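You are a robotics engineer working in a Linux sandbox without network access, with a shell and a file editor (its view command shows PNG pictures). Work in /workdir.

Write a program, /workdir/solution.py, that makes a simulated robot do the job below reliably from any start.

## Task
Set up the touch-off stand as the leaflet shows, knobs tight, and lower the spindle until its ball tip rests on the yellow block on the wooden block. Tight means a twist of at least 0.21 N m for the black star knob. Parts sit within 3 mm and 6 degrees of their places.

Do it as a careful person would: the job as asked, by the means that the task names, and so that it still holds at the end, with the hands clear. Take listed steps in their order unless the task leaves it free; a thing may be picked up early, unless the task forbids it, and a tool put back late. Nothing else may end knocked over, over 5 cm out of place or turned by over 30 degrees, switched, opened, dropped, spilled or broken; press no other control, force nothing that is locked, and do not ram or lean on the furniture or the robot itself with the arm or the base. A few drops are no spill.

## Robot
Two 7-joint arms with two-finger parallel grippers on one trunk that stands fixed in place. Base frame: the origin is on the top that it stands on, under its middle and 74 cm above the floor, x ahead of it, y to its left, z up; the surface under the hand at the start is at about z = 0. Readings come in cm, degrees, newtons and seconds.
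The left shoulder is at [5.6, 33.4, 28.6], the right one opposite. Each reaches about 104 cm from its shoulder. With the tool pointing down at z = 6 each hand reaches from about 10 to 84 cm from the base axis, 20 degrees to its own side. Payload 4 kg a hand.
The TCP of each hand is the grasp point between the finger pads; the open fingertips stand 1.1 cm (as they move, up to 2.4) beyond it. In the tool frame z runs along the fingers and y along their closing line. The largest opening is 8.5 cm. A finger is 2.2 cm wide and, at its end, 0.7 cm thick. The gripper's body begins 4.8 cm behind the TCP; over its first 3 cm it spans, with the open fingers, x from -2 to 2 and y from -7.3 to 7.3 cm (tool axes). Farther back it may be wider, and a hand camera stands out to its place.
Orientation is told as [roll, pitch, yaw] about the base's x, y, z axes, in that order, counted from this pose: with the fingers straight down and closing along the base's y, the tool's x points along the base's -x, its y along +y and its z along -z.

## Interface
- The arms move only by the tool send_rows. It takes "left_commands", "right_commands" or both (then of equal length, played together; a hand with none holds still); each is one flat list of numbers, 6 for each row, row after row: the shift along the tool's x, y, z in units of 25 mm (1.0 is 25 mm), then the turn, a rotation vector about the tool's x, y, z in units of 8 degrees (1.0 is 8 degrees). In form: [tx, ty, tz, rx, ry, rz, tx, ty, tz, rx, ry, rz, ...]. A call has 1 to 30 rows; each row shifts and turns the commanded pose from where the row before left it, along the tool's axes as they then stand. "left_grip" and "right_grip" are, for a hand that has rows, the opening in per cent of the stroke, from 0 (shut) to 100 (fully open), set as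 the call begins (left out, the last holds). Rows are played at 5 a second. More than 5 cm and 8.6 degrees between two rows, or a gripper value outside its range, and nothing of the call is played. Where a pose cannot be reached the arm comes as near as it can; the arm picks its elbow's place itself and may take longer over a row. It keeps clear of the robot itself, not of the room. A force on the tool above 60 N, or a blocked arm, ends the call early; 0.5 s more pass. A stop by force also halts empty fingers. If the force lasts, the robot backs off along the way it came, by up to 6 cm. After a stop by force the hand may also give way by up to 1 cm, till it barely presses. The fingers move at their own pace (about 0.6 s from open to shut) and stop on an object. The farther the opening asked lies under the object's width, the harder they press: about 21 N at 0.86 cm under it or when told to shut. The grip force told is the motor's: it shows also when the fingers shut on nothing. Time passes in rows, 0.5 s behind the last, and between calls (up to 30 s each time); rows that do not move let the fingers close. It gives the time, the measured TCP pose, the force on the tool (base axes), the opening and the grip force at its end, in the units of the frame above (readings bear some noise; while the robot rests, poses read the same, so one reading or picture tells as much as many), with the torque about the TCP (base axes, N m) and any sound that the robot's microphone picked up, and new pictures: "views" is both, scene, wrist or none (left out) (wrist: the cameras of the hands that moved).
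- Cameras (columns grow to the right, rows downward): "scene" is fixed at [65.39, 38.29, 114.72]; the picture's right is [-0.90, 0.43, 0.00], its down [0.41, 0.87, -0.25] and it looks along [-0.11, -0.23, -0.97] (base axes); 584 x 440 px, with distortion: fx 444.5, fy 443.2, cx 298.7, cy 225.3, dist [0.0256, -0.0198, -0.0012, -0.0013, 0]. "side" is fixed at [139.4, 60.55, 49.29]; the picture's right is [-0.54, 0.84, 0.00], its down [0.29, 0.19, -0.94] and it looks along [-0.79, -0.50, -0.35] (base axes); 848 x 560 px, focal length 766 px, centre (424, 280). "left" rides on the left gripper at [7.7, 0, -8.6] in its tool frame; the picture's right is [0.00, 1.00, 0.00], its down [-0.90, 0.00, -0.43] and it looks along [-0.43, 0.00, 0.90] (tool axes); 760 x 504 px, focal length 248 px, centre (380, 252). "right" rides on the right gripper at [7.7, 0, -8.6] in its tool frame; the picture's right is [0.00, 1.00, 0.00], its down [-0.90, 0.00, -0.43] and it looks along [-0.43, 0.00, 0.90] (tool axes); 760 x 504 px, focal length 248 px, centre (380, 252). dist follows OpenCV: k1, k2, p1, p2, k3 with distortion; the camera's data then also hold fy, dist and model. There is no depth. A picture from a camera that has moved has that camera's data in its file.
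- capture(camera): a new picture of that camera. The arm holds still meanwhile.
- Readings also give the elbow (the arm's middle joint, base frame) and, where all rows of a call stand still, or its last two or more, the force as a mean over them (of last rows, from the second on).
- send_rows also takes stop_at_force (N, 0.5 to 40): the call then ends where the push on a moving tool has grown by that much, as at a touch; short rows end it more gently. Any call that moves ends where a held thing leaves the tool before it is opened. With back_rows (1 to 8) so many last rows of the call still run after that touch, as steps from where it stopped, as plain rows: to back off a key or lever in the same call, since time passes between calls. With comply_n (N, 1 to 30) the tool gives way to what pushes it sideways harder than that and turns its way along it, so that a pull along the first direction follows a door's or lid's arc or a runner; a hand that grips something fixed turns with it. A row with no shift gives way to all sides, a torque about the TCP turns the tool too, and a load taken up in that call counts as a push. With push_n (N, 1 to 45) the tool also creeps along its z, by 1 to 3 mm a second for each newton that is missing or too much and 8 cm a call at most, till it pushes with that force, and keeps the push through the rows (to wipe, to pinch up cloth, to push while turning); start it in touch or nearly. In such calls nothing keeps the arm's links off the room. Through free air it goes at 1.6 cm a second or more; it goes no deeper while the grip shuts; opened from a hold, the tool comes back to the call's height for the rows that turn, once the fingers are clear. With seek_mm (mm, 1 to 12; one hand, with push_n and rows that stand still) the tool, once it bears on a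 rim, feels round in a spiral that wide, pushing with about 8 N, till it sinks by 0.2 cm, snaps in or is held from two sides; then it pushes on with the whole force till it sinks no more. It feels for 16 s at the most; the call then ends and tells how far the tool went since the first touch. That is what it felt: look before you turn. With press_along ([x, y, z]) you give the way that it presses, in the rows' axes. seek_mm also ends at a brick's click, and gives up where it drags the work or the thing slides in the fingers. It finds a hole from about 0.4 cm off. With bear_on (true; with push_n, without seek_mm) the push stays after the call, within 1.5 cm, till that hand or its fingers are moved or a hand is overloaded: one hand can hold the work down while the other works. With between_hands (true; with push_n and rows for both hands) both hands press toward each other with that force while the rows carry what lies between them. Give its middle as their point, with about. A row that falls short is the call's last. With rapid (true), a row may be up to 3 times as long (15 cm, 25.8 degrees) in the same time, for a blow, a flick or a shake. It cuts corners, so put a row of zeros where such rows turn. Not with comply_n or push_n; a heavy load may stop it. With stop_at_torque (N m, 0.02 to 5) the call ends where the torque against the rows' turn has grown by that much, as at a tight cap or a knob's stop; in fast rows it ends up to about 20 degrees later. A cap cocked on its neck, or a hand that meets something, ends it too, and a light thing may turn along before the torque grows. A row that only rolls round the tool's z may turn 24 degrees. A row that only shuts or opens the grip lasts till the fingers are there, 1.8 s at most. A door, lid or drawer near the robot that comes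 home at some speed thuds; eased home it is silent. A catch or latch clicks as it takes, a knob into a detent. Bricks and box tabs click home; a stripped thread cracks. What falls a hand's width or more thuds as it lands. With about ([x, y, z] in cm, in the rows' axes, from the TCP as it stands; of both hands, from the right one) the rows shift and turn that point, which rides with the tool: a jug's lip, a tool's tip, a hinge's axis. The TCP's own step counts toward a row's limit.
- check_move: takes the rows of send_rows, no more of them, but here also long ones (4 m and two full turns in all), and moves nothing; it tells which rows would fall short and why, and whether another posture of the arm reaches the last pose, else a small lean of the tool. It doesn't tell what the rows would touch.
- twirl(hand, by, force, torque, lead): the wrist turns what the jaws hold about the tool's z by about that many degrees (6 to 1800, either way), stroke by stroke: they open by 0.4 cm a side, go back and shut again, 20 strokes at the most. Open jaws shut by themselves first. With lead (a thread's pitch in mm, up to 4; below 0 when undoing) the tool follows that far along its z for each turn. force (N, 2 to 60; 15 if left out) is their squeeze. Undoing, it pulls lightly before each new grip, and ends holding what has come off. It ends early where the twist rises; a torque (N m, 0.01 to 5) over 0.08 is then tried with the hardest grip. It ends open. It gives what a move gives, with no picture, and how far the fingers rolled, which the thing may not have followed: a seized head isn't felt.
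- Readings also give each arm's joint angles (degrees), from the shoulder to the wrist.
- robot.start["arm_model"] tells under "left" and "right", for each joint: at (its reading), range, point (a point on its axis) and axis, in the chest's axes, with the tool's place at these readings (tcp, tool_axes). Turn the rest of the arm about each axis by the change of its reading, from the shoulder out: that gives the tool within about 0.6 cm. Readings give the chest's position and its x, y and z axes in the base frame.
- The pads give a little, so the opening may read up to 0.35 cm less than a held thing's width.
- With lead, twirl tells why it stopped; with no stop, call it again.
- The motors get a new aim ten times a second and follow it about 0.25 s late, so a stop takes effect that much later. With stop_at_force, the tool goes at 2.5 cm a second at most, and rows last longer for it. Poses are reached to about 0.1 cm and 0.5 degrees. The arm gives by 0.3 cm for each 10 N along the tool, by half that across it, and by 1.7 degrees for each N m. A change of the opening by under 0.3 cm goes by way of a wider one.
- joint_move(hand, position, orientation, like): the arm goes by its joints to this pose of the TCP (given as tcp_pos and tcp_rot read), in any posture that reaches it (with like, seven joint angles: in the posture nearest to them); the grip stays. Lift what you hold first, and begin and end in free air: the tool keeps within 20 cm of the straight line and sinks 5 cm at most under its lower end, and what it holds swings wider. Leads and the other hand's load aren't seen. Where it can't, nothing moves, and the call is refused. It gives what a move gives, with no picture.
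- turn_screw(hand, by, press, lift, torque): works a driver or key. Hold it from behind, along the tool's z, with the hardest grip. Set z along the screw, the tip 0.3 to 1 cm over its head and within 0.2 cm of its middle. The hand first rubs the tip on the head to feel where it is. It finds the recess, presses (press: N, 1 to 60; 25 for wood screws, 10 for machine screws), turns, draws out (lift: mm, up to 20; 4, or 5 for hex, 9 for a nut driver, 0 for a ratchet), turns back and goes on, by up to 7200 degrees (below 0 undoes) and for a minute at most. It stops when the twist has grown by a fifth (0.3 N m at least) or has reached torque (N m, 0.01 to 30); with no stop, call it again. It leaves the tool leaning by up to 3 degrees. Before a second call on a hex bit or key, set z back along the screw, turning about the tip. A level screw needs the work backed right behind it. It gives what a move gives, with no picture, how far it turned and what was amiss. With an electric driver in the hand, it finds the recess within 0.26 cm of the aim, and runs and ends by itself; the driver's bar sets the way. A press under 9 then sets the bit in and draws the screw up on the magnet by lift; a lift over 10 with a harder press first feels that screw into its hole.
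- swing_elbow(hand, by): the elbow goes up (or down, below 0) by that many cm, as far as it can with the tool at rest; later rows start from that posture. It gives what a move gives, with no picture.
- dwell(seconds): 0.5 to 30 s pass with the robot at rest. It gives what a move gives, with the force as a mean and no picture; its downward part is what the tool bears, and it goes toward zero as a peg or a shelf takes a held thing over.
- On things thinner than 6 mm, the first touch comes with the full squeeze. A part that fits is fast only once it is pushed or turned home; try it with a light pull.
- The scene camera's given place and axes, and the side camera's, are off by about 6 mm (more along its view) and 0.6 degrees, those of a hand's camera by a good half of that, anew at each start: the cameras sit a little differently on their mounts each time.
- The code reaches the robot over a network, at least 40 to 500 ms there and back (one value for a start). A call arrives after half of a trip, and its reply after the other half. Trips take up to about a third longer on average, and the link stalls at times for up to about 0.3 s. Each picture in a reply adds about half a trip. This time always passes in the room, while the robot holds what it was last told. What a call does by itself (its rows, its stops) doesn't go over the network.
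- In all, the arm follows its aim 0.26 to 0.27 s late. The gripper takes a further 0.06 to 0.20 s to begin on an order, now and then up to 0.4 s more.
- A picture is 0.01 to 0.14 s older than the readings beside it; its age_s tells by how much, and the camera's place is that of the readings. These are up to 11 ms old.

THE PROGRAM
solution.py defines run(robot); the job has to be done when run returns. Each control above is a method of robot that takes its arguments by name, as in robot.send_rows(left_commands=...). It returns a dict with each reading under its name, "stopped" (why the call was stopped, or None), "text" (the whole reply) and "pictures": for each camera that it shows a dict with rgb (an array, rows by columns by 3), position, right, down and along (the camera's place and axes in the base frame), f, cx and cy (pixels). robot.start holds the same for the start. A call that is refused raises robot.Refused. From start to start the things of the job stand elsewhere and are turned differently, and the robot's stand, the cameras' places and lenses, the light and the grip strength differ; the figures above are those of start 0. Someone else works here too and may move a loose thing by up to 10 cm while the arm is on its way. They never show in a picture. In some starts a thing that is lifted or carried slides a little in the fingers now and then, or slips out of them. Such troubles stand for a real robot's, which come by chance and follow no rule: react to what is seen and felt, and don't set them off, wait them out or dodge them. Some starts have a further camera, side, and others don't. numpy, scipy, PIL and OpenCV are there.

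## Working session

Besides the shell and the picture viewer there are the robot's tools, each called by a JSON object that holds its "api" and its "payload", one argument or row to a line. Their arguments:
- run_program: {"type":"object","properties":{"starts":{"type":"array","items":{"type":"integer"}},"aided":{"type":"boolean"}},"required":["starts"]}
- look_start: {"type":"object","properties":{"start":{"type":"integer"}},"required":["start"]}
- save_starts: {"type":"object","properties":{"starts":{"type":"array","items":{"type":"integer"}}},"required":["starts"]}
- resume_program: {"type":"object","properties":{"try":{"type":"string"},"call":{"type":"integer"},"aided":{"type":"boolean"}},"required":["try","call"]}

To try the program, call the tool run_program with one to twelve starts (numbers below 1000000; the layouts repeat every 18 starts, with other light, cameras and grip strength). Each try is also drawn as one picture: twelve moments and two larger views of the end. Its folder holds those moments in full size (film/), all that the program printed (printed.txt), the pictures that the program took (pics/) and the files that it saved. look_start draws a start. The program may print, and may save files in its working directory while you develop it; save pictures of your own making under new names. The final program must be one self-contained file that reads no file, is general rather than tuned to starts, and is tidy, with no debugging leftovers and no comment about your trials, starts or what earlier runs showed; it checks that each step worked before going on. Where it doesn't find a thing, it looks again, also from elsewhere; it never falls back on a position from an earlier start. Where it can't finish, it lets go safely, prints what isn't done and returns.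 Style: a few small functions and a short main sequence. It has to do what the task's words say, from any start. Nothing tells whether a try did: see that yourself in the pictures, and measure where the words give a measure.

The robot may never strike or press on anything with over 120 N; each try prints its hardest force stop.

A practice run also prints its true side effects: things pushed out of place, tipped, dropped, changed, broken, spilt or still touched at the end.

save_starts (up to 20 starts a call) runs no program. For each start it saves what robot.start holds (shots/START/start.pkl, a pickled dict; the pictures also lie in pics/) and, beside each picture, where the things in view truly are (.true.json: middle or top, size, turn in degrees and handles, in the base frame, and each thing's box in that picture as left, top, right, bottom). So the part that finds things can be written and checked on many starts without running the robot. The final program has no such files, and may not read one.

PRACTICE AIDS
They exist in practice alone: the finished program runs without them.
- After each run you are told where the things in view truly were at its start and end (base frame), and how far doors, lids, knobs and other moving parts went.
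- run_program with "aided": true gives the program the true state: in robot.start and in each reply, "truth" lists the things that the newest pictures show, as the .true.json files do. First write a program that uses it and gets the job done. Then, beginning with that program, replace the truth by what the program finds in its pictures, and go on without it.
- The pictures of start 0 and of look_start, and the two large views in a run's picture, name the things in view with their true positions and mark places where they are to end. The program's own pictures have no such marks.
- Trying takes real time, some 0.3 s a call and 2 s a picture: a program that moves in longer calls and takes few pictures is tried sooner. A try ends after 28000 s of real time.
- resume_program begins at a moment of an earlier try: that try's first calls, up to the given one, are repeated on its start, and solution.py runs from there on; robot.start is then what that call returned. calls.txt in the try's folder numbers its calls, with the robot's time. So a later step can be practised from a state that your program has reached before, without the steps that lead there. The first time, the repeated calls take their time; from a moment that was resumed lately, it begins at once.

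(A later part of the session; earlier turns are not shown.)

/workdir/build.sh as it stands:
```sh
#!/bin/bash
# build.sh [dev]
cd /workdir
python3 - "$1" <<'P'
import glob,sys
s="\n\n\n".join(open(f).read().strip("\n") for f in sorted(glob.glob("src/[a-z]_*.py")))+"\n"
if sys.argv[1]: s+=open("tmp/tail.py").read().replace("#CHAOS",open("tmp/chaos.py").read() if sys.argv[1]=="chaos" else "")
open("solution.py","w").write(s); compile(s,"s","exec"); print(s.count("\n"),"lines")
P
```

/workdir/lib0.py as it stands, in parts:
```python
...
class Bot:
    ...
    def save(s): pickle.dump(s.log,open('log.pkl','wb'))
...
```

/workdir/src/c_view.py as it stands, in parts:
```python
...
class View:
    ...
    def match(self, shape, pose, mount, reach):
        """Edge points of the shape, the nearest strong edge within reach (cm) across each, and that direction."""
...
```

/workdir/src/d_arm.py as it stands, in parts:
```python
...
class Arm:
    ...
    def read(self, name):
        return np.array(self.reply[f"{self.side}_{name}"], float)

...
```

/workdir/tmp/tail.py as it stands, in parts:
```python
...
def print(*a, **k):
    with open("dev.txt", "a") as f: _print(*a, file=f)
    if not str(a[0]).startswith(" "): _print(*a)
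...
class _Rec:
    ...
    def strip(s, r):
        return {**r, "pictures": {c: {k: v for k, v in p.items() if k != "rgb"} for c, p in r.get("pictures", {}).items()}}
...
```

```bash
cd /workdir && cat src/c_view.py; python3 -m pyflakes --version 2>/dev/null; ./build.sh && python3 -m pyflakes solution.py; awk 'length>130' solution.py | wc -l; awk '{ if (length>m) m=length } END {print m}' solution.py
```

```text
# ---------------------------------------------------------------- seeing

# The ranges of hue, saturation and log brightness (against the table's) in which each colour lies.
COLOURS = {"table": [(-175, -125, 0.115, 0.32, -1.1, 3)], "blue": [(110, 165, 0.25, 3, -3, 3)],
           "yellow": [(-100, -63, 0.36, 3, -3, 3)], "wood": [(-54, -25, 0.3, 0.9, -3, 3)],
           "red": [(-18, 8, 0.45, 3, -3, 3)], "plate": [(-22, 10, 0.11, 0.33, -3, 3)],
           "cream": [(-88, -58, 0.16, 0.29, -0.5, 3)], "steel": [(-180, 180, 0, 0.09, -3, 3)],
           "white": [(-180, 180, 0, 0.13, 0, 3)], "brass": [(-100, -63, 0.36, 3, -3, 3), (-180, 180, 0, 0.4, 0.45, 3)],
           "black": [(-180, 180, 0, 0.1, -4, -0.1), (-180, 180, 0, 0.3, -4, -1.5)]}
GREY = np.array([0.17, 0.1, 0], np.float32)  # a neutral tone against the table's green


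def camera_pose(picture):
    return np.vstack([np.transpose([picture[key] for key in ("right", "down", "along", "position")]), [0, 0, 0, 1]])


class View:
    """A picture with its camera's pose. Pixels that show the robot's balls (rows of x, y, z, radius) are left out."""

    def __init__(self, picture, pose, balls):
        self.pose = pose
        self.focal = np.array([picture["f"], picture.get("fy", picture["f"])])
        self.centre = np.array([picture["cx"], picture["cy"]]) - 0.5
        rgb = np.ascontiguousarray(picture["rgb"][..., :3], np.uint8)
        if "dist" in picture:
            lens = np.vstack([np.c_[np.diag(self.focal), self.centre], [0, 0, 1]])
            rgb = cv2.undistort(rgb, lens, np.array(picture["dist"], float))
        self.rgb = cv2.GaussianBlur(rgb.astype(np.float32), (0, 0), 0.6)
        self.clear = cv2.copyMakeBorder(np.ones_like(rgb[4:-4, 4:-4, 0]), 4, 4, 4, 4, cv2.BORDER_CONSTANT)
        ring = outline(1, 1, 1, 0.5)[0]
        for *centre, radius in balls:
            ray = unit(centre - self.pose[:3, 3])
            across = unit(np.cross(ray, self.pose[:3, 0] + 0.01))
            self.cover(self.clear, centre + (radius * 1.1 + 0.1) * ring @ [across, np.cross(ray, across)])
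        self.likeness = self.sort_colours()

    def sort_colours(self):
        """For each colour, how much each pixel is like it. The greenest large part of the table is the standard."""
        red, green, blue = np.moveaxis(np.log(self.rgb + 4), 2, 0)
        tone = np.dstack([red - green, blue - green, green])
        at = self.pixels(grid(range(6, 90, 2), range(-42, 42, 2), [0]))
        sample = tone[at][self.clear[at] > 0]
        if len(sample) < 60:
            sample = np.array([[-0.14, -0.15, 4.75]], np.float32)
        greenness = sample[:, :2].sum(1)
        tone -= np.median(sample[abs(greenness - np.quantile(greenness, 0.25, method="lower")) < 0.07], 0) + GREY
        u, v, light = np.moveaxis(tone, 2, 0)
        hue, strength = np.degrees(np.arctan2(v, u)), np.hypot(u, v)
        return {colour: np.max([1 - abs(hue - hue.clip(h0, h1)) * strength / 3.5 - abs(light - light.clip(l0, l1)) / 0.35
                                - abs(strength - strength.clip(s0, s1)) / (0.05 + s0 / 4)
                                for h0, h1, s0, s1, l0, l1 in ranges], 0, initial=0) for colour, ranges in COLOURS.items()}

    def cover(self, mask, points):
        """Blank the outline of these points in a mask."""
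        points = points[apply(inv(self.pose), points)[:, 2] > 1]
        if len(points) > 2:
            cv2.fillConvexPoly(mask, cv2.convexHull(self.project(points).round().astype(np.int32)), 0)

    def project(self, points, mount=np.eye(4)):
        seen = apply(inv(self.pose @ mount), points)
        at = seen[..., :2] / np.maximum(seen[..., 2:], 0.5) * self.focal + self.centre
        return np.where(seen[..., 2:] > 0.5, at, -99)

    def pixels(self, points):
        """Row and column of each point; those outside the picture fall on its blanked border."""
        at = np.clip(self.project(points) + 0.5, 0, np.array(self.clear.shape[::-1]) - 1).astype(int)
        return at[..., 1], at[..., 0]

    def match(self, shape, pose, mount, reach):
        """Edge points of the shape, the nearest strong edge within reach (cm) across each, and that direction."""
        edges = shape.edges((inv(pose) @ self.pose @ mount)[:3, 3])
        at = self.project(apply(pose, edges[:, :3]), mount)
        across = unit(self.project(apply(pose, edges[:, :3] + 0.02 * edges[:, 3:]), mount) - at)[:, ::-1] * [1, -1]
        reach = max(1.6, reach * self.focal[0] / norm(pose[:3, 3] - self.pose[:3, 3]))
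        steps = np.arange(-reach - 1, reach + 1.01, 1 / 3)
        line = (at[:, None] + across[:, None] * steps[:, None]).astype(np.float32)
        shown = cv2.remap(self.clear, line, None, cv2.INTER_NEAREST).all(1)
        colours = cv2.remap(self.rgb, line, None, cv2.INTER_CUBIC)
        slope = norm(colours[:, 4:] - colours[:, :-4], axis=2)
        before, here, after = slope[:, :-2], slope[:, 1:-1], slope[:, 2:]
        merit = here * (here > before) * (here >= after) * (here > 5) * np.exp(-(steps[3:-3] / reach) ** 2)
        offset = steps[3:-3] + (before - after) / np.minimum(6 * (before - 2 * here + after), -1e-6)
        offset = offset[np.arange(len(at)), merit.argmax(1)]
        good = shown & (merit.max(1) > 0)
        return edges[good, :3], (at + across * offset[:, None])[good], across[good], reach, shown.sum()


class Pattern:
    """Scores poses of a shape, from -1 to 1, by the colours that a view shows on and around it."""

    def __init__(self, shape, view, mask, ignored=None):
        self.shape, self.view, self.mask = shape, view, mask
        self.least = 0.35 if shape is LEAFLET else 0.75  # the share that has to show for a full score
        colours, like = sorted(set(shape.colours) & set(COLOURS) - {ignored}), view.likeness
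        self.labels = np.array(colours + ["around"])
        ground = np.max([like[colour] for colour in ("table", "plate", "blue") if colour not in colours], 0)
        around = ground - np.max([like[colour] for colour in colours], 0)
        self.evidence = np.array([like[colour] - ground for colour in colours] + [around]) * mask

    def scores(self, poses, count=240):
        """Scores for rows of poses; each row is taken to show the side that its first pose shows."""
        points, colours = self.shape.cast((inv(poses[:, 0]) @ self.view.pose)[:, :3, 3], count)
        member = colours[..., None] == self.labels
        weight = (member / np.sqrt(member.sum(1, keepdims=True) + 8)).sum(2)
        weight = np.stack([weight * ~member[..., -1], weight * member[..., -1]], -1)
        weight /= weight.sum(1, keepdims=True) + 1e-9
        at = self.view.pixels(apply(poses, points[:, None]))
        seen, shown = self.evidence[(member.argmax(2)[:, None], *at)] @ weight, self.mask[at] @ weight
        return seen / np.maximum(shown, self.least) @ [0.6, 0.4]

    def settle(self, pose, slack, axes=np.eye(4)):
        """The score and the best pose within about slack along and about the axes."""
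        for scale in (1, 0.5, 0.25, 0.12):
            steps = np.vstack([np.zeros(6), RANDOM.normal(size=(300, 6)) * slack * scale])
            scores = self.scores(self.shape.moved(pose, axes, steps)[None], 600)[0]
            pose = self.shape.moved(pose, axes, steps[np.argsort(-scores)[:5]].mean(0))
        return scores.max(), pose

    def spots(self, colours, low, high, count):
        """The places that show most of the colours with bare ground around, on the level from corner low to high."""
        def blurred(labels, scale):
            values = self.evidence[np.isin(self.labels, labels)].max(0, initial=0)[self.view.pixels(spots)]
            width = scale * float(np.sort(self.shape.high - self.shape.low)[1])
            return cv2.GaussianBlur(values.reshape(len(xs), len(ys)), (0, 0), width, borderType=cv2.BORDER_CONSTANT)

        xs, ys = (np.arange(low[k], high[k], 0.5) for k in (0, 1))
        spots = grid(xs, ys, [low[2]])
        shown = (blurred(colours.split(), 0.67) * (blurred("around", 1.7) + 0.05)).ravel()
        for _ in range(count):
            if shown.max() > 0.015:
                yield spots[shown.argmax(), :2]
                shown[norm(spots - spots[shown.argmax()], axis=1) < self.shape.radius + 1] = 0

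    def search(self, rests, spots, level):
        """Scores and poses of the ways to lie on a level that suit each of the spots best."""
        rests = np.vstack([rests, turn("z", 180) @ rests[abs(rests[:, 2, 2]) < 0.99]])
        ways = (turn("z", range(0, 180, 15))[:, None] @ rests).reshape(-1, 4, 4)
        reach = self.shape.radius / 2
        offsets = np.vstack([[0, 0], grid(*[np.linspace(-reach, reach, 8)] * 2)])
        for spot in spots:
            poses = shift(*(spot + offsets).T, level) @ ways[:, None]
            scores = self.scores(poses).reshape(-1, len(rests), len(offsets))
            for k in np.flatnonzero(scores.max((0, 2)) > max(0.2, scores.max() - 0.15)):
                yaw, at = np.unravel_index(scores[:, k].argmax(), scores[:, k].shape)
                yield self.settle(poses[yaw * len(rests) + k, at], np.array([reach / 4] * 2 + [0, 0, 0, 7]))


def fit(shape, pose, views, slack, axes=np.eye(4), mount_slack=(0,) * 6, reach=0.3):
    """Fit a pose, and perhaps the camera's mount, to the edges in the views.

    slack says how far the shape may shift along and turn about the axes. Returns the pose, the change of the mount
    and the share of the edges that were met."""
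    slack, x = np.r_[slack, mount_slack], np.zeros(12)
    free = np.flatnonzero(slack)

    def placed(x):
        return shape.moved(pose, axes, x[:6] * slack[:6]), motion(x[6:] * slack[6:])

    def misses(x):
        body, mount = placed(x)
        return np.concatenate([((view.project(apply(body, points), mount) - at) * across).sum(1)
                               for view, (points, at, across, _, _) in zip(views, matches)])

    for reach in np.geomspace(reach, 0.08, 7):
        matches = [view.match(shape, *placed(x), reach) for view in views]
        width = np.concatenate([np.full(len(match[0]), match[3] / 3) for match in matches])
        for _ in range(3):
            miss = misses(x)
            rate = np.transpose([(misses(x + 1e-4 * np.eye(12)[k]) - miss) / 1e-4 for k in free])
            weight = 0.05 / (width ** 2 + miss ** 2)
            x[free] -= np.linalg.solve(rate.T * weight @ rate + np.eye(len(free)), rate.T @ (weight * miss) + x[free])
    return *placed(x), (abs(misses(x)) < 0.8).sum() / (sum(match[4] for match in matches) + 10)


1499 lines
0
128
python3.13: No module named pyflakes
```

```bash
cd /workdir && for r in 021 022 023 024; do for d in runs/${r}_start*; do grep -v "^ " $d/dev.txt | grep -v "The stand is set up" | sed "s/^/$(basename $d): /"; done; done | sed 's/^[^:]*: //' | sort | uniq -c | sort -rn
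```

```text
      8 the bushing left the fingers
      7 the bushing did not come home
      6 the spindle left the fingers
      6 the left arm met something on its way
      5 the fingers missed the yellow block
      5 the bushing needs another grip
      4 the yellow block did not come home
      4 the spindle is hard to find
      4 the second knob needs another grip
      4 the left arm fell short
      4 the first knob left the fingers
      4 the bridge left the fingers
      3 the yellow block needs another grip
      3 the yellow block left the fingers
      3 the wooden block left the fingers
      3 the second knob left the fingers
      2 the spindle is not where it seemed to be
      2 the spindle did not come home
      2 the second knob is not where it seemed to be
      2 the fingers missed the bushing
      2 the bushing is hard to find
      2 something lies under the first knob
      2 Not in place: spindle
      1 the wooden block needs another grip
      1 the second knob is hard to find
      1 the right arm met something on its way
      1 the knob did not screw down
      1 the hand met something over the wooden block
      1 the fingertips met something on their way down
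      1 the fingers missed the wooden block
      1 the fingers missed the first knob
      1 the fingers missed the bridge
      1 the bushing cannot be got at as it lies
      1 the bridge needs another grip
      1 Not in place: bushing, spindle
```

```bash
cd /workdir && python3 - <<'P'
import glob,re,numpy as np
for d in sorted(glob.glob('runs/0[12][0-9]_start*')):
    try: L=open(d+'/dev.txt').read().split('\n')
    except FileNotFoundError: continue
    if int(d.split('start')[1])<100: continue
    for i,l in enumerate(L):
        m=re.match(r'the (.*) left the fingers',l)
        if m:
            prev=L[i-1]; pk=[x for x in L[:i] if 'picked' in x or 'study '+m[1] in x][-2:]
            st=[x for x in L[:i] if 'study '+m[1] in x][-1]
            nxt=[x for x in L[i:] if 'found '+m[1] in x or 'installed '+m[1] in x or 'study '+m[1] in x][:1]
            p=re.findall(r'\[[-0-9., ]+\]',prev)
            print(d[5:],m[1][:8].ljust(8),prev.split()[2] if len(prev.split())>2 else '', 'from',st.split(m[1])[1].strip()[:22],'at',p[0] if p else prev[:60],'->',nxt[0].split(m[1])[1][:40] if nxt else None)
P
```

```text
019_start136 second k send_rows from [9.74 7.77 1.15] at [9.65, 7.74, 7.39] ->  [10.88  9.81  1.3 ] tilt 65 
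019_start140 second k joint_move from [ 53.01 -51.03   1.15] at [31.32, -15.14, 24.32] ->  [ 29.9  -23.2    1.15] tilt 0 
019_start140 second k joint_move from [ 1.57 -7.66  1.44] at [55.6, 40.7, 12.02] ->  [77.21 53.31  1.15] tilt 180 
019_start140 bushing  joint_move from [ 34.8  -40.83   1.55] at [36.75, -21.68, 17.28] ->  [ 34.45 -39.32   1.55] tilt 0 
019_start140 bushing  send_rows from [ 34.34 -39.39   1.55] at [34.56, -39.25, 10.04] ->  [ 36.82 -46.95   1.55] tilt 180 
019_start140 bushing  send_rows from [ 53.03 -50.97   2.37] at [52.63, -49.25, 12.06] ->  [ 56.01 -42.99   1.55] tilt 180 
019_start145 spindle  joint_move from [51.8  26.29  1.82] at [46.49, 21.3, 22.76] ->  [30.6  24.16  1.82] tilt 90 
021_start150 wooden b send_rows from [ 52.41 -22.16   2.05] at [52.27, -22.07, 12.15] ->  [ 52.88 -21.47   2.05] tilt 0 
021_start150 second k joint_move from [ 63.52 -22.01   1.15] at [69.05, -13.37, 20.32] ->  [ 73.24 -29.15   1.3 ] tilt 65 
021_start150 second k study from [ 73.51 -29.28   1.3 ] at [ 73.51 -29.28   1.3 ] ->  [ 73.03 -29.26   1.15] tilt 0 
021_start152 spindle  joint_move from [62.1   6.04  1.82] at [55.32, -2.98, 25.68] ->  [51.49  0.51  1.82] 
021_start154 bridge   joint_move from [70.98 21.47  0.8 ] at [70.88, 21.56, 10.45] ->  [70.62 21.46  0.8 ] tilt 0 
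021_start154 spindle  send_rows from [38.23 22.58  1.82] at [36.68, 25.34, 8.07] ->  [38.13 22.76  1.82] tilt 90 
021_start156 bridge   joint_move from [88.34 -0.07  0.8 ] at [86.87, 17.64, 19.49] ->  [90.59 14.56  0.8 ] tilt 0 
021_start156 bushing  joint_move from [17.56 -1.66  1.55] at [50.15, 9.48, 23.49] ->  [34.06  0.2   1.55] tilt 180 
021_start156 bushing  send_rows from [ 18.73 -11.55   2.37] at [17.05, -12.25, 8.8] ->  [ 10.11 -18.09   1.55] tilt 0 
021_start156 bushing  joint_move from [  9.77 -17.54   1.55] at [20.71, -14.15, 11.63] ->  [ 35.11 -20.7    2.37] 
022_start162 bridge   send_rows from [87.72 -4.07  0.8 ] at [85.81, -5.4, 10.75] ->  [87.93 -4.46  0.8 ] tilt 0 
022_start165 wooden b send_rows from [ 53.58 -32.56   2.05] at [53.47, -32.54, 11.45] ->  [ 53.82 -33.83   2.05] tilt 0 
022_start165 first kn joint_move from [96.41  0.23  1.15] at [43.48, -3.48, 30.28] ->  [13.44 34.26  1.44] tilt 90 
022_start167 wooden b send_rows from [ 34.26 -23.27   2.05] at [34.15, -23.29, 9.04] ->  [ 33.98 -23.58   2.05] tilt 0 
023_start174 yellow b joint_move from [74.52 11.88  1.2 ] at [74.22, 11.81, 11.43] ->  [75.06 13.46  1.2 ] tilt 0 
023_start174 first kn joint_move from [31.36 -6.2   1.15] at [58.3, 8.89, 24.99] ->  [43.56 -5.25  1.15] tilt 180 
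023_start174 bushing  joint_move from [17.58 -1.62  1.55] at [47.84, 7.18, 22.23] ->  [30.16 -2.13  1.55] tilt 0 
023_start174 bushing  send_rows from [29.77 -2.42  1.55] at [29.77, -2.33, 10.18] ->  [31.06  4.59  1.55] tilt 180 
023_start174 spindle  send_rows from [13.35 15.52  1.82] at [9.36, 17.36, 10.37] ->  [10.14 11.25  1.82] tilt 90 
023_start177 bushing  send_rows from [36.07  6.29  1.55] at [36.06, 6.25, 8.18] ->  [40.89 10.77  2.37] tilt 80 
023_start180 yellow b send_rows from [89.16 14.84  1.2 ] at [88.65, 14.52, 10.85] ->  [89.23 14.61  1.2 ] tilt 180 
024_start185 first kn send_rows from [74.08 -0.14  1.15] at [21.77, -15.05, 5.13] ->  [ 25.64 -15.25   1.44] tilt 90 
024_start185 first kn joint_move from [ 25.26 -15.12   1.44] at [47.04, -24.56, 16.48] ->  [ 45.54 -23.98   1.15] tilt 0 
024_start188 second k joint_move from [66.95  7.19  1.44] at [29.79, 1.52, 10.71] ->  [43.43  9.06  1.44] tilt 90 
024_start188 spindle  send_rows from [ 25.95 -14.99   1.82] at [29.24, -16.94, 7.86] ->  [ 25.15 -14.83   1.82] tilt 90 
024_start190 yellow b joint_move from [80.56 23.53  1.2 ] at [79.93, 23.47, 10.96] ->  [80.59 23.45  1.2 ] tilt 0 
024_start190 bushing  send_rows from [18.01 11.66  1.55] at [17.96, 11.61, 9.52] ->  [20.56 11.28  2.37] tilt 80 
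024_start190 spindle  joint_move from [38.23 22.53  1.82] at [48.97, 10.38, 27.43] ->  False cpu 74
024_start192 bridge   send_rows from [88.42 -0.08  0.8 ] at [76.22, 23.02, 4.99] ->  [79.08 23.06  0.8 ] tilt 0 
024_start192 spindle  joint_move from [13.32 15.57  1.82] at [16.99, 18.92, 15.98] ->  [14.14 18.6   1.82] tilt 90 
024_start195 bushing  joint_move from [36.05  6.23  1.55] at [36.15, 6.47, 16.58] ->  [34.19  3.93  1.55] tilt 0 
```

```bash
cd /workdir && ./build.sh && tail -12 solution.py && grep -n "open(\|pickle\|truth\|dev" solution.py; cp solution.py tmp/bak/final_025.py
```

```text
1499 lines
            attempt(lay_down, room, arm)
    for arm in room.arms:
        attempt(park, room, arm)


def run(robot):
    room = Room(robot)
    if take_stock(room):
        all(install(room, part) for part in room.parts)
    withdraw(room)
    undone = [part.name for part in room.parts if not part.seated]
    print("Not in place: " + ", ".join(undone) if undone else "The stand is set up and the spindle rests on the block.")
```

{"api": "run_program", "payload": {
  "starts": [196,197,198,199,200,201,202,203,204,205,206,207]
}}

```text
start 196: the program ran to its end; ended at 906 s after 230 calls; force stops 0; side effects: none; picture: runs/025_start196/film.png
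truly, at the start (base frame, cm): small wooden block middle [48.2, -32.6, 2.1], turned -132.0 degrees; yellow setting block middle [29.6, -22.7, 1.2], turned -111.0 degrees; blue bridge middle [28.7, -2.8, 0.8], turned 174.0 degrees; brass guide bushing middle [65.6, -21.6, 1.6], turned 99.0 degrees; bench spindle middle [65.1, -0.6, 2.1], turned 151.0 degrees; black star knob middle [96.2, 0.3, 1.2], turned 120.0 degrees; black star knob middle [55.3, 3.3, 1.2], turned -72.0 degrees; touch-off leaflet middle [54.9, 19.2, 13.3], turned -4.0 degrees
truly, at the end (base frame, cm): small wooden block middle [60.0, -9.5, 3.5], turned 0.0 degrees; yellow setting block middle [60.0, -9.5, 6.2], turned -179.0 degrees; blue bridge middle [60.0, -9.5, 12.6], turned -180.0 degrees; brass guide bushing middle [60.1, -9.5, 12.8], turned 130.0 degrees; bench spindle middle [60.1, -9.5, 13.8], turned 174.0 degrees; black star knob middle [51.2, -9.5, 14.6], turned 27.0 degrees; black star knob middle [68.8, -9.5, 14.6], turned -39.0 degrees
the hand met something over the bridge
the bridge needs another grip
the first knob needs another grip
The stand is set up and the spindle rests on the block.

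start 197: the program ran to its end; ended at 676 s after 333 calls; force stops 0; side effects: to wood is still touched; picture: runs/025_start197/film.png
truly, at the start (base frame, cm): small wooden block middle [47.5, -1.6, 2.1], turned 3.0 degrees; yellow setting block middle [58.7, 26.3, 1.2], turned -47.0 degrees; blue bridge middle [79.4, -1.1, 0.8], turned 134.0 degrees; brass guide bushing middle [20.6, 6.8, 1.6], turned -119.0 degrees; bench spindle middle [-0.1, 12.9, 1.8], turned -175.0 degrees; black star knob middle [25.8, 22.2, 1.2], turned -156.0 degrees; black star knob middle [39.8, 22.8, 1.2], turned -137.0 degrees; touch-off leaflet middle [41.2, -21.7, 13.3], turned 168.0 degrees
truly, at the end (base frame, cm): small wooden block middle [32.4, 30.5, 58.2], turned 119.0 degrees; yellow setting block middle [58.7, 26.3, 1.2], turned -47.0 degrees; blue bridge middle [79.4, -1.1, 0.8], turned 134.0 degrees; brass guide bushing middle [20.6, 6.8, 1.6], turned -119.0 degrees; bench spindle middle [-0.1, 12.9, 1.8], turned -175.0 degrees; black star knob middle [25.8, 22.2, 1.2], turned -156.0 degrees; black star knob middle [39.8, 22.8, 1.2], turned -137.0 degrees
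the wooden block is not in its seat
something lies under the wooden block
something lies under the wooden block
something lies under the wooden block
something lies under the wooden block
something lies under the wooden block
something lies under the wooden block
something lies under the wooden block
something lies under the wooden block
something lies under the wooden block
the wooden block needs another grip
something lies under the wooden block
something lies under the wooden block
something lies under the wooden block
something lies under the wooden block
something lies under the wooden block
something lies under the wooden block
something lies under the wooden block
something lies under the wooden block
Not in place: wooden block, yellow block, bridge, first knob, second knob, bushing, spindle

start 198: the program ran to its end; ended at 791 s after 198 calls; force stops 0; side effects: none; picture: runs/025_start198/film.png
truly, at the start (base frame, cm): small wooden block middle [66.4, 23.0, 2.1], turned -9.0 degrees; yellow setting block middle [89.2, 14.8, 1.2], turned 20.0 degrees; blue bridge middle [87.8, -1.0, 0.8], turned 34.0 degrees; brass guide bushing middle [30.4, -1.8, 1.6], turned 175.0 degrees; bench spindle middle [56.2, -3.8, 1.8], turned -120.0 degrees; black star knob middle [22.3, 2.2, 1.2], turned 134.0 degrees; black star knob middle [21.0, 17.7, 1.2], turned 110.0 degrees; touch-off leaflet middle [49.7, -20.5, 13.3], turned 171.0 degrees
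truly, at the end (base frame, cm): small wooden block middle [50.0, 9.5, 3.5], turned 0.0 degrees; yellow setting block middle [49.9, 9.4, 6.2], turned 1.0 degrees; blue bridge middle [50.0, 9.5, 12.6], turned 0.0 degrees; brass guide bushing middle [49.9, 9.4, 12.8], turned 123.0 degrees; bench spindle middle [50.0, 9.4, 13.8], turned -21.0 degrees; black star knob middle [58.8, 9.5, 14.6], turned 119.0 degrees; black star knob middle [41.2, 9.5, 14.6], turned 68.0 degrees
the bushing did not come home
The stand is set up and the spindle rests on the block.

start 199: the program ran to its end; ended at 1250 s after 428 calls; force stops 0; side effects: to spindle on the floor; picture: runs/025_start199/film.png
truly, at the start (base frame, cm): small wooden block middle [68.0, 20.2, 2.1], turned 66.0 degrees; yellow setting block middle [83.3, 27.1, 1.2], turned -65.0 degrees; blue bridge middle [85.5, 0.2, 0.8], turned -102.0 degrees; brass guide bushing middle [20.8, -10.8, 1.6], turned -16.0 degrees; bench spindle middle [48.8, 7.3, 3.2], turned 5.0 degrees; black star knob middle [16.7, 4.3, 1.2], turned -66.0 degrees; black star knob middle [23.6, 22.7, 1.2], turned 100.0 degrees; touch-off leaflet middle [54.8, -19.5, 13.3], turned -175.0 degrees
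truly, at the end (base frame, cm): small wooden block middle [50.0, 9.5, 3.5], turned 0.0 degrees; yellow setting block middle [50.0, 9.5, 6.2], turned 0.0 degrees; blue bridge middle [50.0, 9.5, 12.6], turned -180.0 degrees; brass guide bushing middle [50.0, 9.5, 12.8], turned 68.0 degrees; bench spindle middle [48.2, 63.1, -72.2], turned 160.0 degrees; black star knob middle [41.2, 9.5, 14.6], turned -38.0 degrees; black star knob middle [58.8, 9.5, 14.6], turned 127.0 degrees
the bushing left the fingers
the bushing left the fingers
the spindle left the fingers
the spindle is hard to find
the spindle is hard to find
Not in place: spindle

start 200: the program ran to its end; ended at 786 s after 169 calls; force stops 0; side effects: none; picture: runs/025_start200/film.png
truly, at the start (base frame, cm): small wooden block middle [69.3, 16.1, 2.1], turned 80.0 degrees; yellow setting block middle [54.1, 21.6, 1.2], turned -165.0 degrees; blue bridge middle [88.9, 18.7, 0.8], turned -14.0 degrees; brass guide bushing middle [37.7, 22.0, 1.6], turned -171.0 degrees; bench spindle middle [59.3, -2.0, 1.8], turned 66.0 degrees; black star knob middle [30.9, 4.5, 1.2], turned 91.0 degrees; black star knob middle [17.9, 23.0, 1.2], turned 118.0 degrees; touch-off leaflet middle [47.0, -17.9, 13.3], turned 178.0 degrees
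truly, at the end (base frame, cm): small wooden block middle [50.0, 9.5, 3.5], turned 0.0 degrees; yellow setting block middle [50.0, 9.4, 6.2], turned -179.0 degrees; blue bridge middle [50.0, 9.5, 12.6], turned 0.0 degrees; brass guide bushing middle [50.0, 9.5, 12.8], turned 156.0 degrees; bench spindle middle [50.0, 9.5, 13.8], turned 142.0 degrees; black star knob middle [41.2, 9.5, 14.6], turned 87.0 degrees; black star knob middle [58.8, 9.5, 14.6], turned 111.0 degrees
The stand is set up and the spindle rests on the block.

start 201: the program ran to its end; ended at 805 s after 188 calls; force stops 0; side effects: none; picture: runs/025_start201/film.png
truly, at the start (base frame, cm): small wooden block middle [53.7, -32.7, 2.1], turned -176.0 degrees; yellow setting block middle [54.2, 1.3, 1.2], turned -14.0 degrees; blue bridge middle [29.3, -8.9, 0.8], turned 98.0 degrees; brass guide bushing middle [58.6, -24.1, 1.6], turned -4.0 degrees; bench spindle middle [68.5, -19.2, 1.8], turned 86.0 degrees; black star knob middle [96.4, 0.3, 1.2], turned -19.0 degrees; black star knob middle [65.0, 1.2, 1.2], turned -3.0 degrees; touch-off leaflet middle [58.9, 16.6, 13.3], turned 2.0 degrees
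truly, at the end (base frame, cm): small wooden block middle [60.1, -9.5, 3.5], turned 180.0 degrees; yellow setting block middle [60.1, -9.5, 6.2], turned 0.0 degrees; blue bridge middle [60.0, -9.5, 12.6], turned 0.0 degrees; brass guide bushing middle [60.0, -9.5, 12.8], turned -38.0 degrees; bench spindle middle [60.0, -9.5, 13.8], turned 150.0 degrees; black star knob middle [51.2, -9.5, 14.6], turned 36.0 degrees; black star knob middle [68.8, -9.5, 14.6], turned -24.0 degrees
The stand is set up and the spindle rests on the block.

start 202: the program ran to its end; ended at 792 s after 196 calls; force stops 0; side effects: none; picture: runs/025_start202/film.png
truly, at the start (base frame, cm): small wooden block middle [31.0, -11.7, 2.1], turned 106.0 degrees; yellow setting block middle [24.7, 5.5, 1.2], turned 166.0 degrees; blue bridge middle [38.0, -28.0, 0.8], turned 11.0 degrees; brass guide bushing middle [93.8, 4.6, 1.6], turned 70.0 degrees; bench spindle middle [73.3, -31.7, 1.8], turned 44.0 degrees; black star knob middle [96.3, -2.9, 1.2], turned -145.0 degrees; black star knob middle [65.7, -20.3, 1.2], turned -151.0 degrees; touch-off leaflet middle [55.4, 19.1, 13.3], turned 17.0 degrees
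truly, at the end (base frame, cm): small wooden block middle [60.0, -9.5, 3.5], turned 180.0 degrees; yellow setting block middle [60.0, -9.5, 6.2], turned -179.0 degrees; blue bridge middle [60.0, -9.5, 12.6], turned 0.0 degrees; brass guide bushing middle [60.0, -9.5, 12.8], turned 83.0 degrees; bench spindle middle [60.0, -9.4, 13.8], turned 137.0 degrees; black star knob middle [68.8, -9.5, 14.6], turned -113.0 degrees; black star knob middle [51.2, -9.5, 14.6], turned -145.0 degrees
the second knob needs another grip
The stand is set up and the spindle rests on the block.

start 203: the program ran to its end; ended at 818 s after 208 calls; force stops 0; side effects: none; picture: runs/025_start203/film.png
truly, at the start (base frame, cm): small wooden block middle [34.3, -23.3, 2.1], turned -157.0 degrees; yellow setting block middle [24.6, -33.3, 1.2], turned -11.0 degrees; blue bridge middle [18.9, -7.2, 0.8], turned 2.0 degrees; brass guide bushing middle [64.2, 1.7, 1.6], turned -126.0 degrees; bench spindle middle [52.4, -22.1, 1.8], turned 60.0 degrees; black star knob middle [74.2, 0.2, 1.2], turned -159.0 degrees; black star knob middle [94.2, -7.2, 1.2], turned -51.0 degrees; touch-off leaflet middle [44.4, 21.2, 13.3], turned 4.0 degrees
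truly, at the end (base frame, cm): small wooden block middle [50.1, -9.5, 3.5], turned -180.0 degrees; yellow setting block middle [50.0, -9.4, 6.2], turned 0.0 degrees; blue bridge middle [50.0, -9.5, 12.6], turned 0.0 degrees; brass guide bushing middle [50.0, -9.5, 12.8], turned -126.0 degrees; bench spindle middle [50.0, -9.5, 13.8], turned 59.0 degrees; black star knob middle [41.2, -9.5, 14.6], turned -126.0 degrees; black star knob middle [58.8, -9.5, 14.6], turned 4.0 degrees
The stand is set up and the spindle rests on the block.

start 204: the program ran to its end; ended at 793 s after 186 calls; force stops 0; side effects: none; picture: runs/025_start204/film.png
truly, at the start (base frame, cm): small wooden block middle [52.4, -22.2, 2.1], turned 168.0 degrees; yellow setting block middle [38.4, -21.4, 1.2], turned -90.0 degrees; blue bridge middle [22.9, -23.6, 0.8], turned -106.0 degrees; brass guide bushing middle [40.7, -5.8, 1.6], turned -32.0 degrees; bench spindle middle [76.7, -1.6, 1.8], turned -147.0 degrees; black star knob middle [72.9, -22.1, 1.2], turned 172.0 degrees; black star knob middle [63.5, -22.0, 1.2], turned -31.0 degrees; touch-off leaflet middle [53.0, 17.4, 13.3], turned -1.0 degrees
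truly, at the end (base frame, cm): small wooden block middle [60.0, -9.5, 3.5], turned 180.0 degrees; yellow setting block middle [60.1, -9.5, 6.2], turned 1.0 degrees; blue bridge middle [60.0, -9.5, 12.6], turned 180.0 degrees; brass guide bushing middle [60.1, -9.5, 12.8], turned -76.0 degrees; bench spindle middle [60.0, -9.6, 13.8], turned -176.0 degrees; black star knob middle [68.8, -9.5, 14.6], turned 171.0 degrees; black star knob middle [51.2, -9.5, 14.6], turned 2.0 degrees
the hand met something over the bushing
the bushing needs another grip
The stand is set up and the spindle rests on the block.

start 205: the program ran to its end; ended at 852 s after 221 calls; force stops 0; side effects: none; picture: runs/025_start205/film.png
truly, at the start (base frame, cm): small wooden block middle [67.4, 18.6, 2.1], turned -100.0 degrees; yellow setting block middle [70.0, 32.8, 1.2], turned 139.0 degrees; blue bridge middle [90.6, 4.0, 0.8], turned 130.0 degrees; brass guide bushing middle [19.2, -0.9, 1.6], turned 118.0 degrees; bench spindle middle [54.6, 20.1, 1.8], turned 146.0 degrees; black star knob middle [16.0, 13.4, 1.2], turned 85.0 degrees; black star knob middle [39.4, -0.5, 1.2], turned -14.0 degrees; touch-off leaflet middle [56.3, -14.2, 13.3], turned 179.0 degrees
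truly, at the end (base frame, cm): small wooden block middle [50.0, 9.5, 3.5], turned 180.0 degrees; yellow setting block middle [50.0, 9.4, 6.2], turned -180.0 degrees; blue bridge middle [50.0, 9.5, 12.6], turned -180.0 degrees; brass guide bushing middle [50.0, 9.5, 12.8], turned 56.0 degrees; bench spindle middle [50.0, 9.6, 13.8], turned 153.0 degrees; black star knob middle [41.2, 9.5, 14.6], turned 37.0 degrees; black star knob middle [58.8, 9.5, 14.6], turned -130.0 degrees
the spindle left the fingers
the yellow block left the fingers
the bridge needs another grip
the first knob is not where it seemed to be
The stand is set up and the spindle rests on the block.

start 206: the program ran to its end; ended at 1232 s after 358 calls; force stops 0; side effects: none; picture: runs/025_start206/film.png
truly, at the start (base frame, cm): small wooden block middle [68.1, -22.8, 2.1], turned 4.0 degrees; yellow setting block middle [22.2, -18.6, 1.2], turned -1.0 degrees; blue bridge middle [37.8, -15.3, 0.8], turned 123.0 degrees; brass guide bushing middle [92.3, -6.5, 1.6], turned 163.0 degrees; bench spindle middle [62.1, 6.0, 1.8], turned 65.0 degrees; black star knob middle [83.7, -4.2, 1.2], turned 34.0 degrees; black star knob middle [67.0, 7.2, 1.5], turned -152.0 degrees; touch-off leaflet middle [64.2, 19.1, 13.3], turned -9.0 degrees
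truly, at the end (base frame, cm): small wooden block middle [60.1, -9.5, 3.5], turned 0.0 degrees; yellow setting block middle [60.1, -9.5, 6.2], turned 1.0 degrees; blue bridge middle [60.0, -9.5, 12.6], turned 180.0 degrees; brass guide bushing middle [60.0, -9.5, 12.8], turned 135.0 degrees; bench spindle middle [60.0, -9.5, 13.8], turned 108.0 degrees; black star knob middle [51.2, -9.5, 14.6], turned -40.0 degrees; black star knob middle [68.8, -9.5, 14.6], turned -91.0 degrees
the second knob is not where it seemed to be
the second knob is not where it seemed to be
the second knob is not where it seemed to be
the second knob is hard to find
the bushing needs another grip
The stand is set up and the spindle rests on the block.

start 207: the program ran to its end; ended at 739 s after 172 calls; force stops 0; side effects: none; picture: runs/025_start207/film.png
truly, at the start (base frame, cm): small wooden block middle [35.5, 52.1, 2.1], turned -149.0 degrees; yellow setting block middle [16.3, 43.1, 1.2], turned -134.0 degrees; blue bridge middle [27.4, 28.1, 0.8], turned -164.0 degrees; brass guide bushing middle [9.7, -4.2, 1.6], turned -166.0 degrees; bench spindle middle [38.2, 1.6, 1.8], turned -141.0 degrees; black star knob middle [28.6, -15.9, 1.2], turned -147.0 degrees; black star knob middle [34.2, -22.9, 1.2], turned -142.0 degrees; touch-off leaflet middle [55.7, 7.8, 13.3], turned -82.0 degrees
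truly, at the end (base frame, cm): small wooden block middle [25.5, 5.0, 3.5], turned 90.0 degrees; yellow setting block middle [25.6, 5.0, 6.2], turned -90.0 degrees; blue bridge middle [25.5, 5.0, 12.6], turned -90.0 degrees; brass guide bushing middle [25.6, 5.0, 12.8], turned 171.0 degrees; bench spindle middle [25.6, 4.9, 13.8], turned -120.0 degrees; black star knob middle [25.5, -3.8, 14.6], turned -150.0 degrees; black star knob middle [25.5, 13.8, 14.6], turned -64.0 degrees
The stand is set up and the spindle rests on the block.
```

View /workdir/runs/025_start197/film.png

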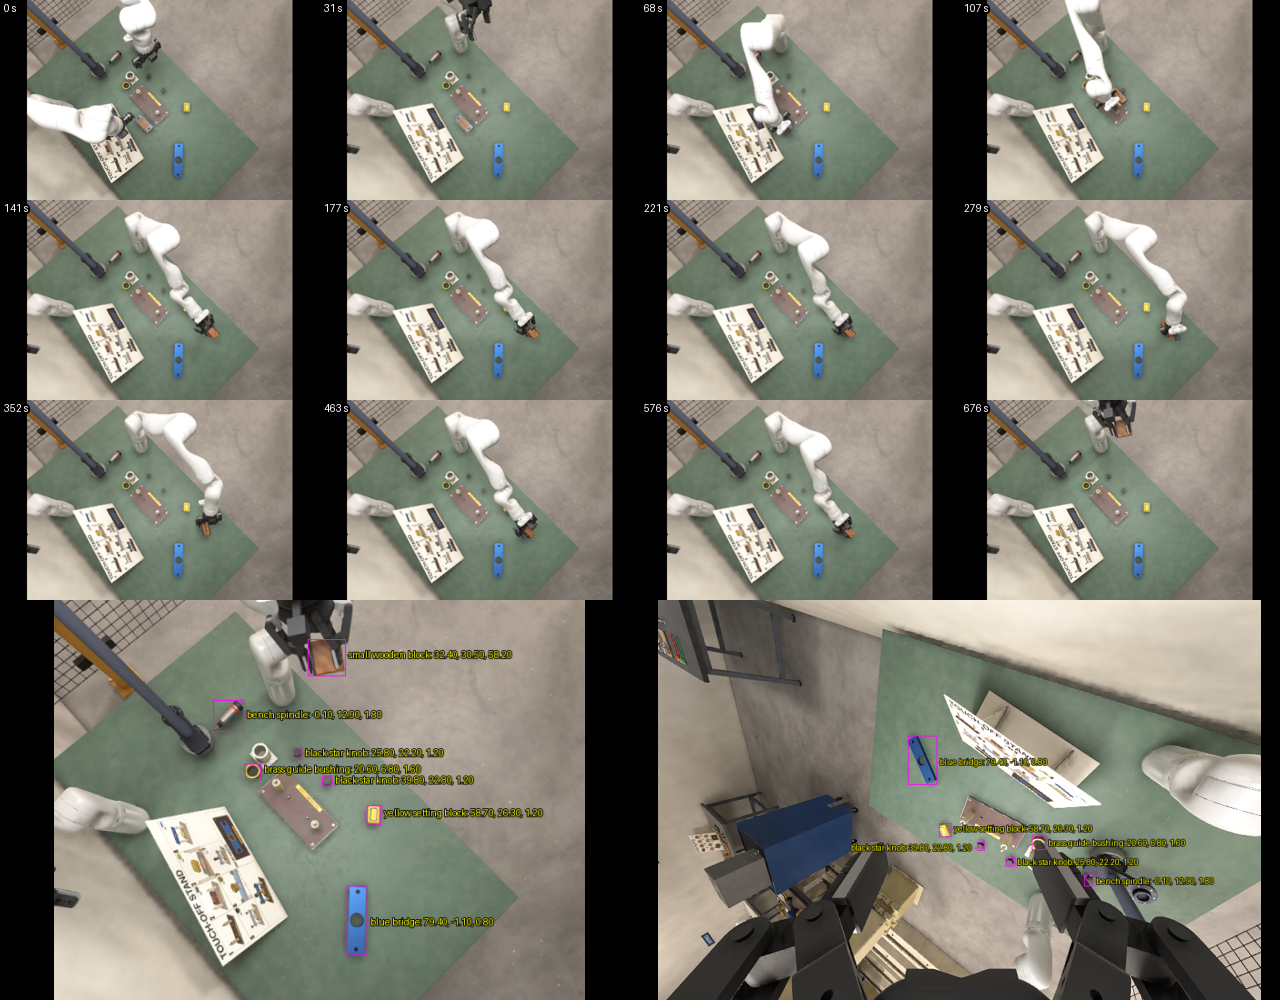

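```bash
cd /workdir; ls runs/025_start197 runs/025_start197/pics | head -60; cut -c1-250 runs/025_start197/calls.txt | head -100
```

```text
runs/025_start197:
calls.txt
film
film.png
pics
printed.txt
solution.py

runs/025_start197/pics:
000_left.json
000_left.png
000_right.json
000_right.png
000_scene.json
000_scene.png
000_side.json
000_side.png
005_right.json
005_right.png
009_right.json
009_right.png
013_right.json
013_right.png
020_left.json
020_left.png
024_left.json
024_left.png
028_left.json
028_left.png
032_left.json
032_left.png
044_left.json
044_left.png
050_left.json
050_left.png
053_left.json
053_left.png
057_left.json
057_left.png
058_left.json
058_left.png
062_left.json
062_left.png
075_left.json
075_left.png
087_left.json
087_left.png
098_left.json
098_left.png
108_left.json
108_left.png
119_left.json
119_left.png
129_left.json
129_left.png
139_left.json
139_left.png
144_left.json
144_left.png
148_left.json
1 7.3 s joint_move
2 10.9 s joint_move
3 11.8 s send_rows
4 11.9 s capture
5 17.5 s joint_move
6 18.4 s send_rows
7 18.5 s capture
8 23.9 s joint_move
9 24.8 s send_rows
10 24.9 s capture
11 28.8 s joint_move
12 31.4 s joint_move
13 36.4 s joint_move
14 37.2 s send_rows
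15 37.4 s capture
16 42.1 s joint_move
17 43.0 s send_rows
18 43.2 s capture
19 47.7 s joint_move
20 48.6 s send_rows
21 48.7 s capture
22 68.2 s joint_move
23 69.1 s send_rows
24 69.2 s capture
25 71.0 s send_rows
26 72.1 s send_rows
27 75.6 s send_rows
28 77.1 s send_rows
29 78.5 s send_rows
30 80.3 s send_rows
31 84.2 s send_rows
32 85.6 s joint_move
33 87.1 s joint_move
34 87.3 s capture
35 93.2 s send_rows
36 94.6 s send_rows
37 99.8 s send_rows
38 99.9 s capture
39 103.0 s joint_move
40 104.1 s send_rows
41 104.2 s capture
42 107.0 s joint_move
43 107.9 s send_rows
44 108.0 s capture
45 108.4 s capture
46 116.1 s joint_move
47 117.0 s send_rows
48 117.1 s capture
49 119.8 s send_rows
50 120.8 s send_rows
51 124.1 s send_rows
52 125.6 s send_rows
53 127.1 s send_rows
54 128.9 s send_rows
55 132.7 s send_rows
56 136.4 s joint_move
57 140.5 s joint_move
58 140.7 s capture
59 144.1 s send_rows
60 145.6 s send_rows
61 147.1 s send_rows
62 149.4 s send_rows
63 151.0 s send_rows
64 154.9 s send_rows
65 157.6 s joint_move
66 158.8 s joint_move
67 160.1 s send_rows
68 160.2 s capture
69 162.4 s send_rows
70 163.5 s send_rows
71 166.8 s send_rows
72 168.3 s send_rows
73 169.8 s send_rows
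74 171.6 s send_rows
75 175.4 s send_rows
76 176.8 s joint_move
77 176.9 s capture
78 180.4 s send_rows
79 181.8 s send_rows
80 183.5 s send_rows
81 185.8 s send_rows
82 187.1 s send_rows
83 191.0 s send_rows
84 193.2 s joint_move
85 194.3 s send_rows
86 194.4 s capture
87 196.6 s send_rows
88 197.7 s send_rows
89 201.2 s send_rows
90 202.7 s send_rows
91 204.2 s send_rows
92 205.9 s send_rows
93 209.8 s send_rows
94 211.1 s joint_move
95 211.3 s capture
96 214.7 s send_rows
97 216.2 s send_rows
98 217.7 s send_rows
99 219.9 s send_rows
100 221.2 s send_rows
```

```bash
cd /workdir && python3 - <<'P'
from PIL import Image
import glob
fs=[f'runs/025_start197/pics/{n}_left.png' for n in ('032','044','050','053','057','058','062','075','087')]
im=Image.new('RGB',(760*3,504*3))
for i,f in enumerate(fs): im.paste(Image.open(f),(760*(i%3),504*(i//3)))
im.resize((1900,1260)).save('tmp/a.png')
P
cat runs/025_start197/pics/044_left.json; ls runs/025_start197/pics | tr '\n' ' '
```

```text
{"position": [46.47, 9.53, 31.89], "right": [0.0045, -1.0, -0.0018], "down": [-0.9506, -0.0049, 0.3104], "along": [-0.3104, 0.0003, -0.9506], "f": 248.5, "cx": 380.0, "cy": 252.0, "age_s": 0.022}000_left.json 000_left.png 000_right.json 000_right.png 000_scene.json 000_scene.png 000_side.json 000_side.png 005_right.json 005_right.png 009_right.json 009_right.png 013_right.json 013_right.png 020_left.json 020_left.png 024_left.json 024_left.png 028_left.json 028_left.png 032_left.json 032_left.png 044_left.json 044_left.png 050_left.json 050_left.png 053_left.json 053_left.png 057_left.json 057_left.png 058_left.json 058_left.png 062_left.json 062_left.png 075_left.json 075_left.png 087_left.json 087_left.png 098_left.json 098_left.png 108_left.json 108_left.png 119_left.json 119_left.png 129_left.json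 129_left.png 139_left.json 139_left.png 144_left.json 144_left.png 148_left.json 148_left.png 153_left.json 153_left.png 157_left.json 157_left.png 162_left.json 162_left.png 166_left.json 166_left.png 171_left.json 171_left.png 176_left.json 176_left.png 182_left.json 182_left.png 193_left.json 193_left.png 198_left.json 198_left.png 209_left.json 209_left.png 220_left.json 220_left.png 229_left.json 229_left.png 239_left.json 239_left.png 249_left.json 249_left.png 259_left.json 259_left.png 268_left.json 268_left.png 278_left.json 278_left.png 287_left.json 287_left.png 297_left.json 297_left.png 307_left.json 307_left.png 316_left.json 316_left.png 326_left.json 326_left.png 335_left.json 335_left.png 345_left.json 345_left.png 349_left.json 349_left.png 353_left.json 353_left.png 357_left.json 357_left.png 362_left.json 362_left.png 366_left.json 366_left.png 370_left.json 370_left.png 374_left.json 374_left.png 
```

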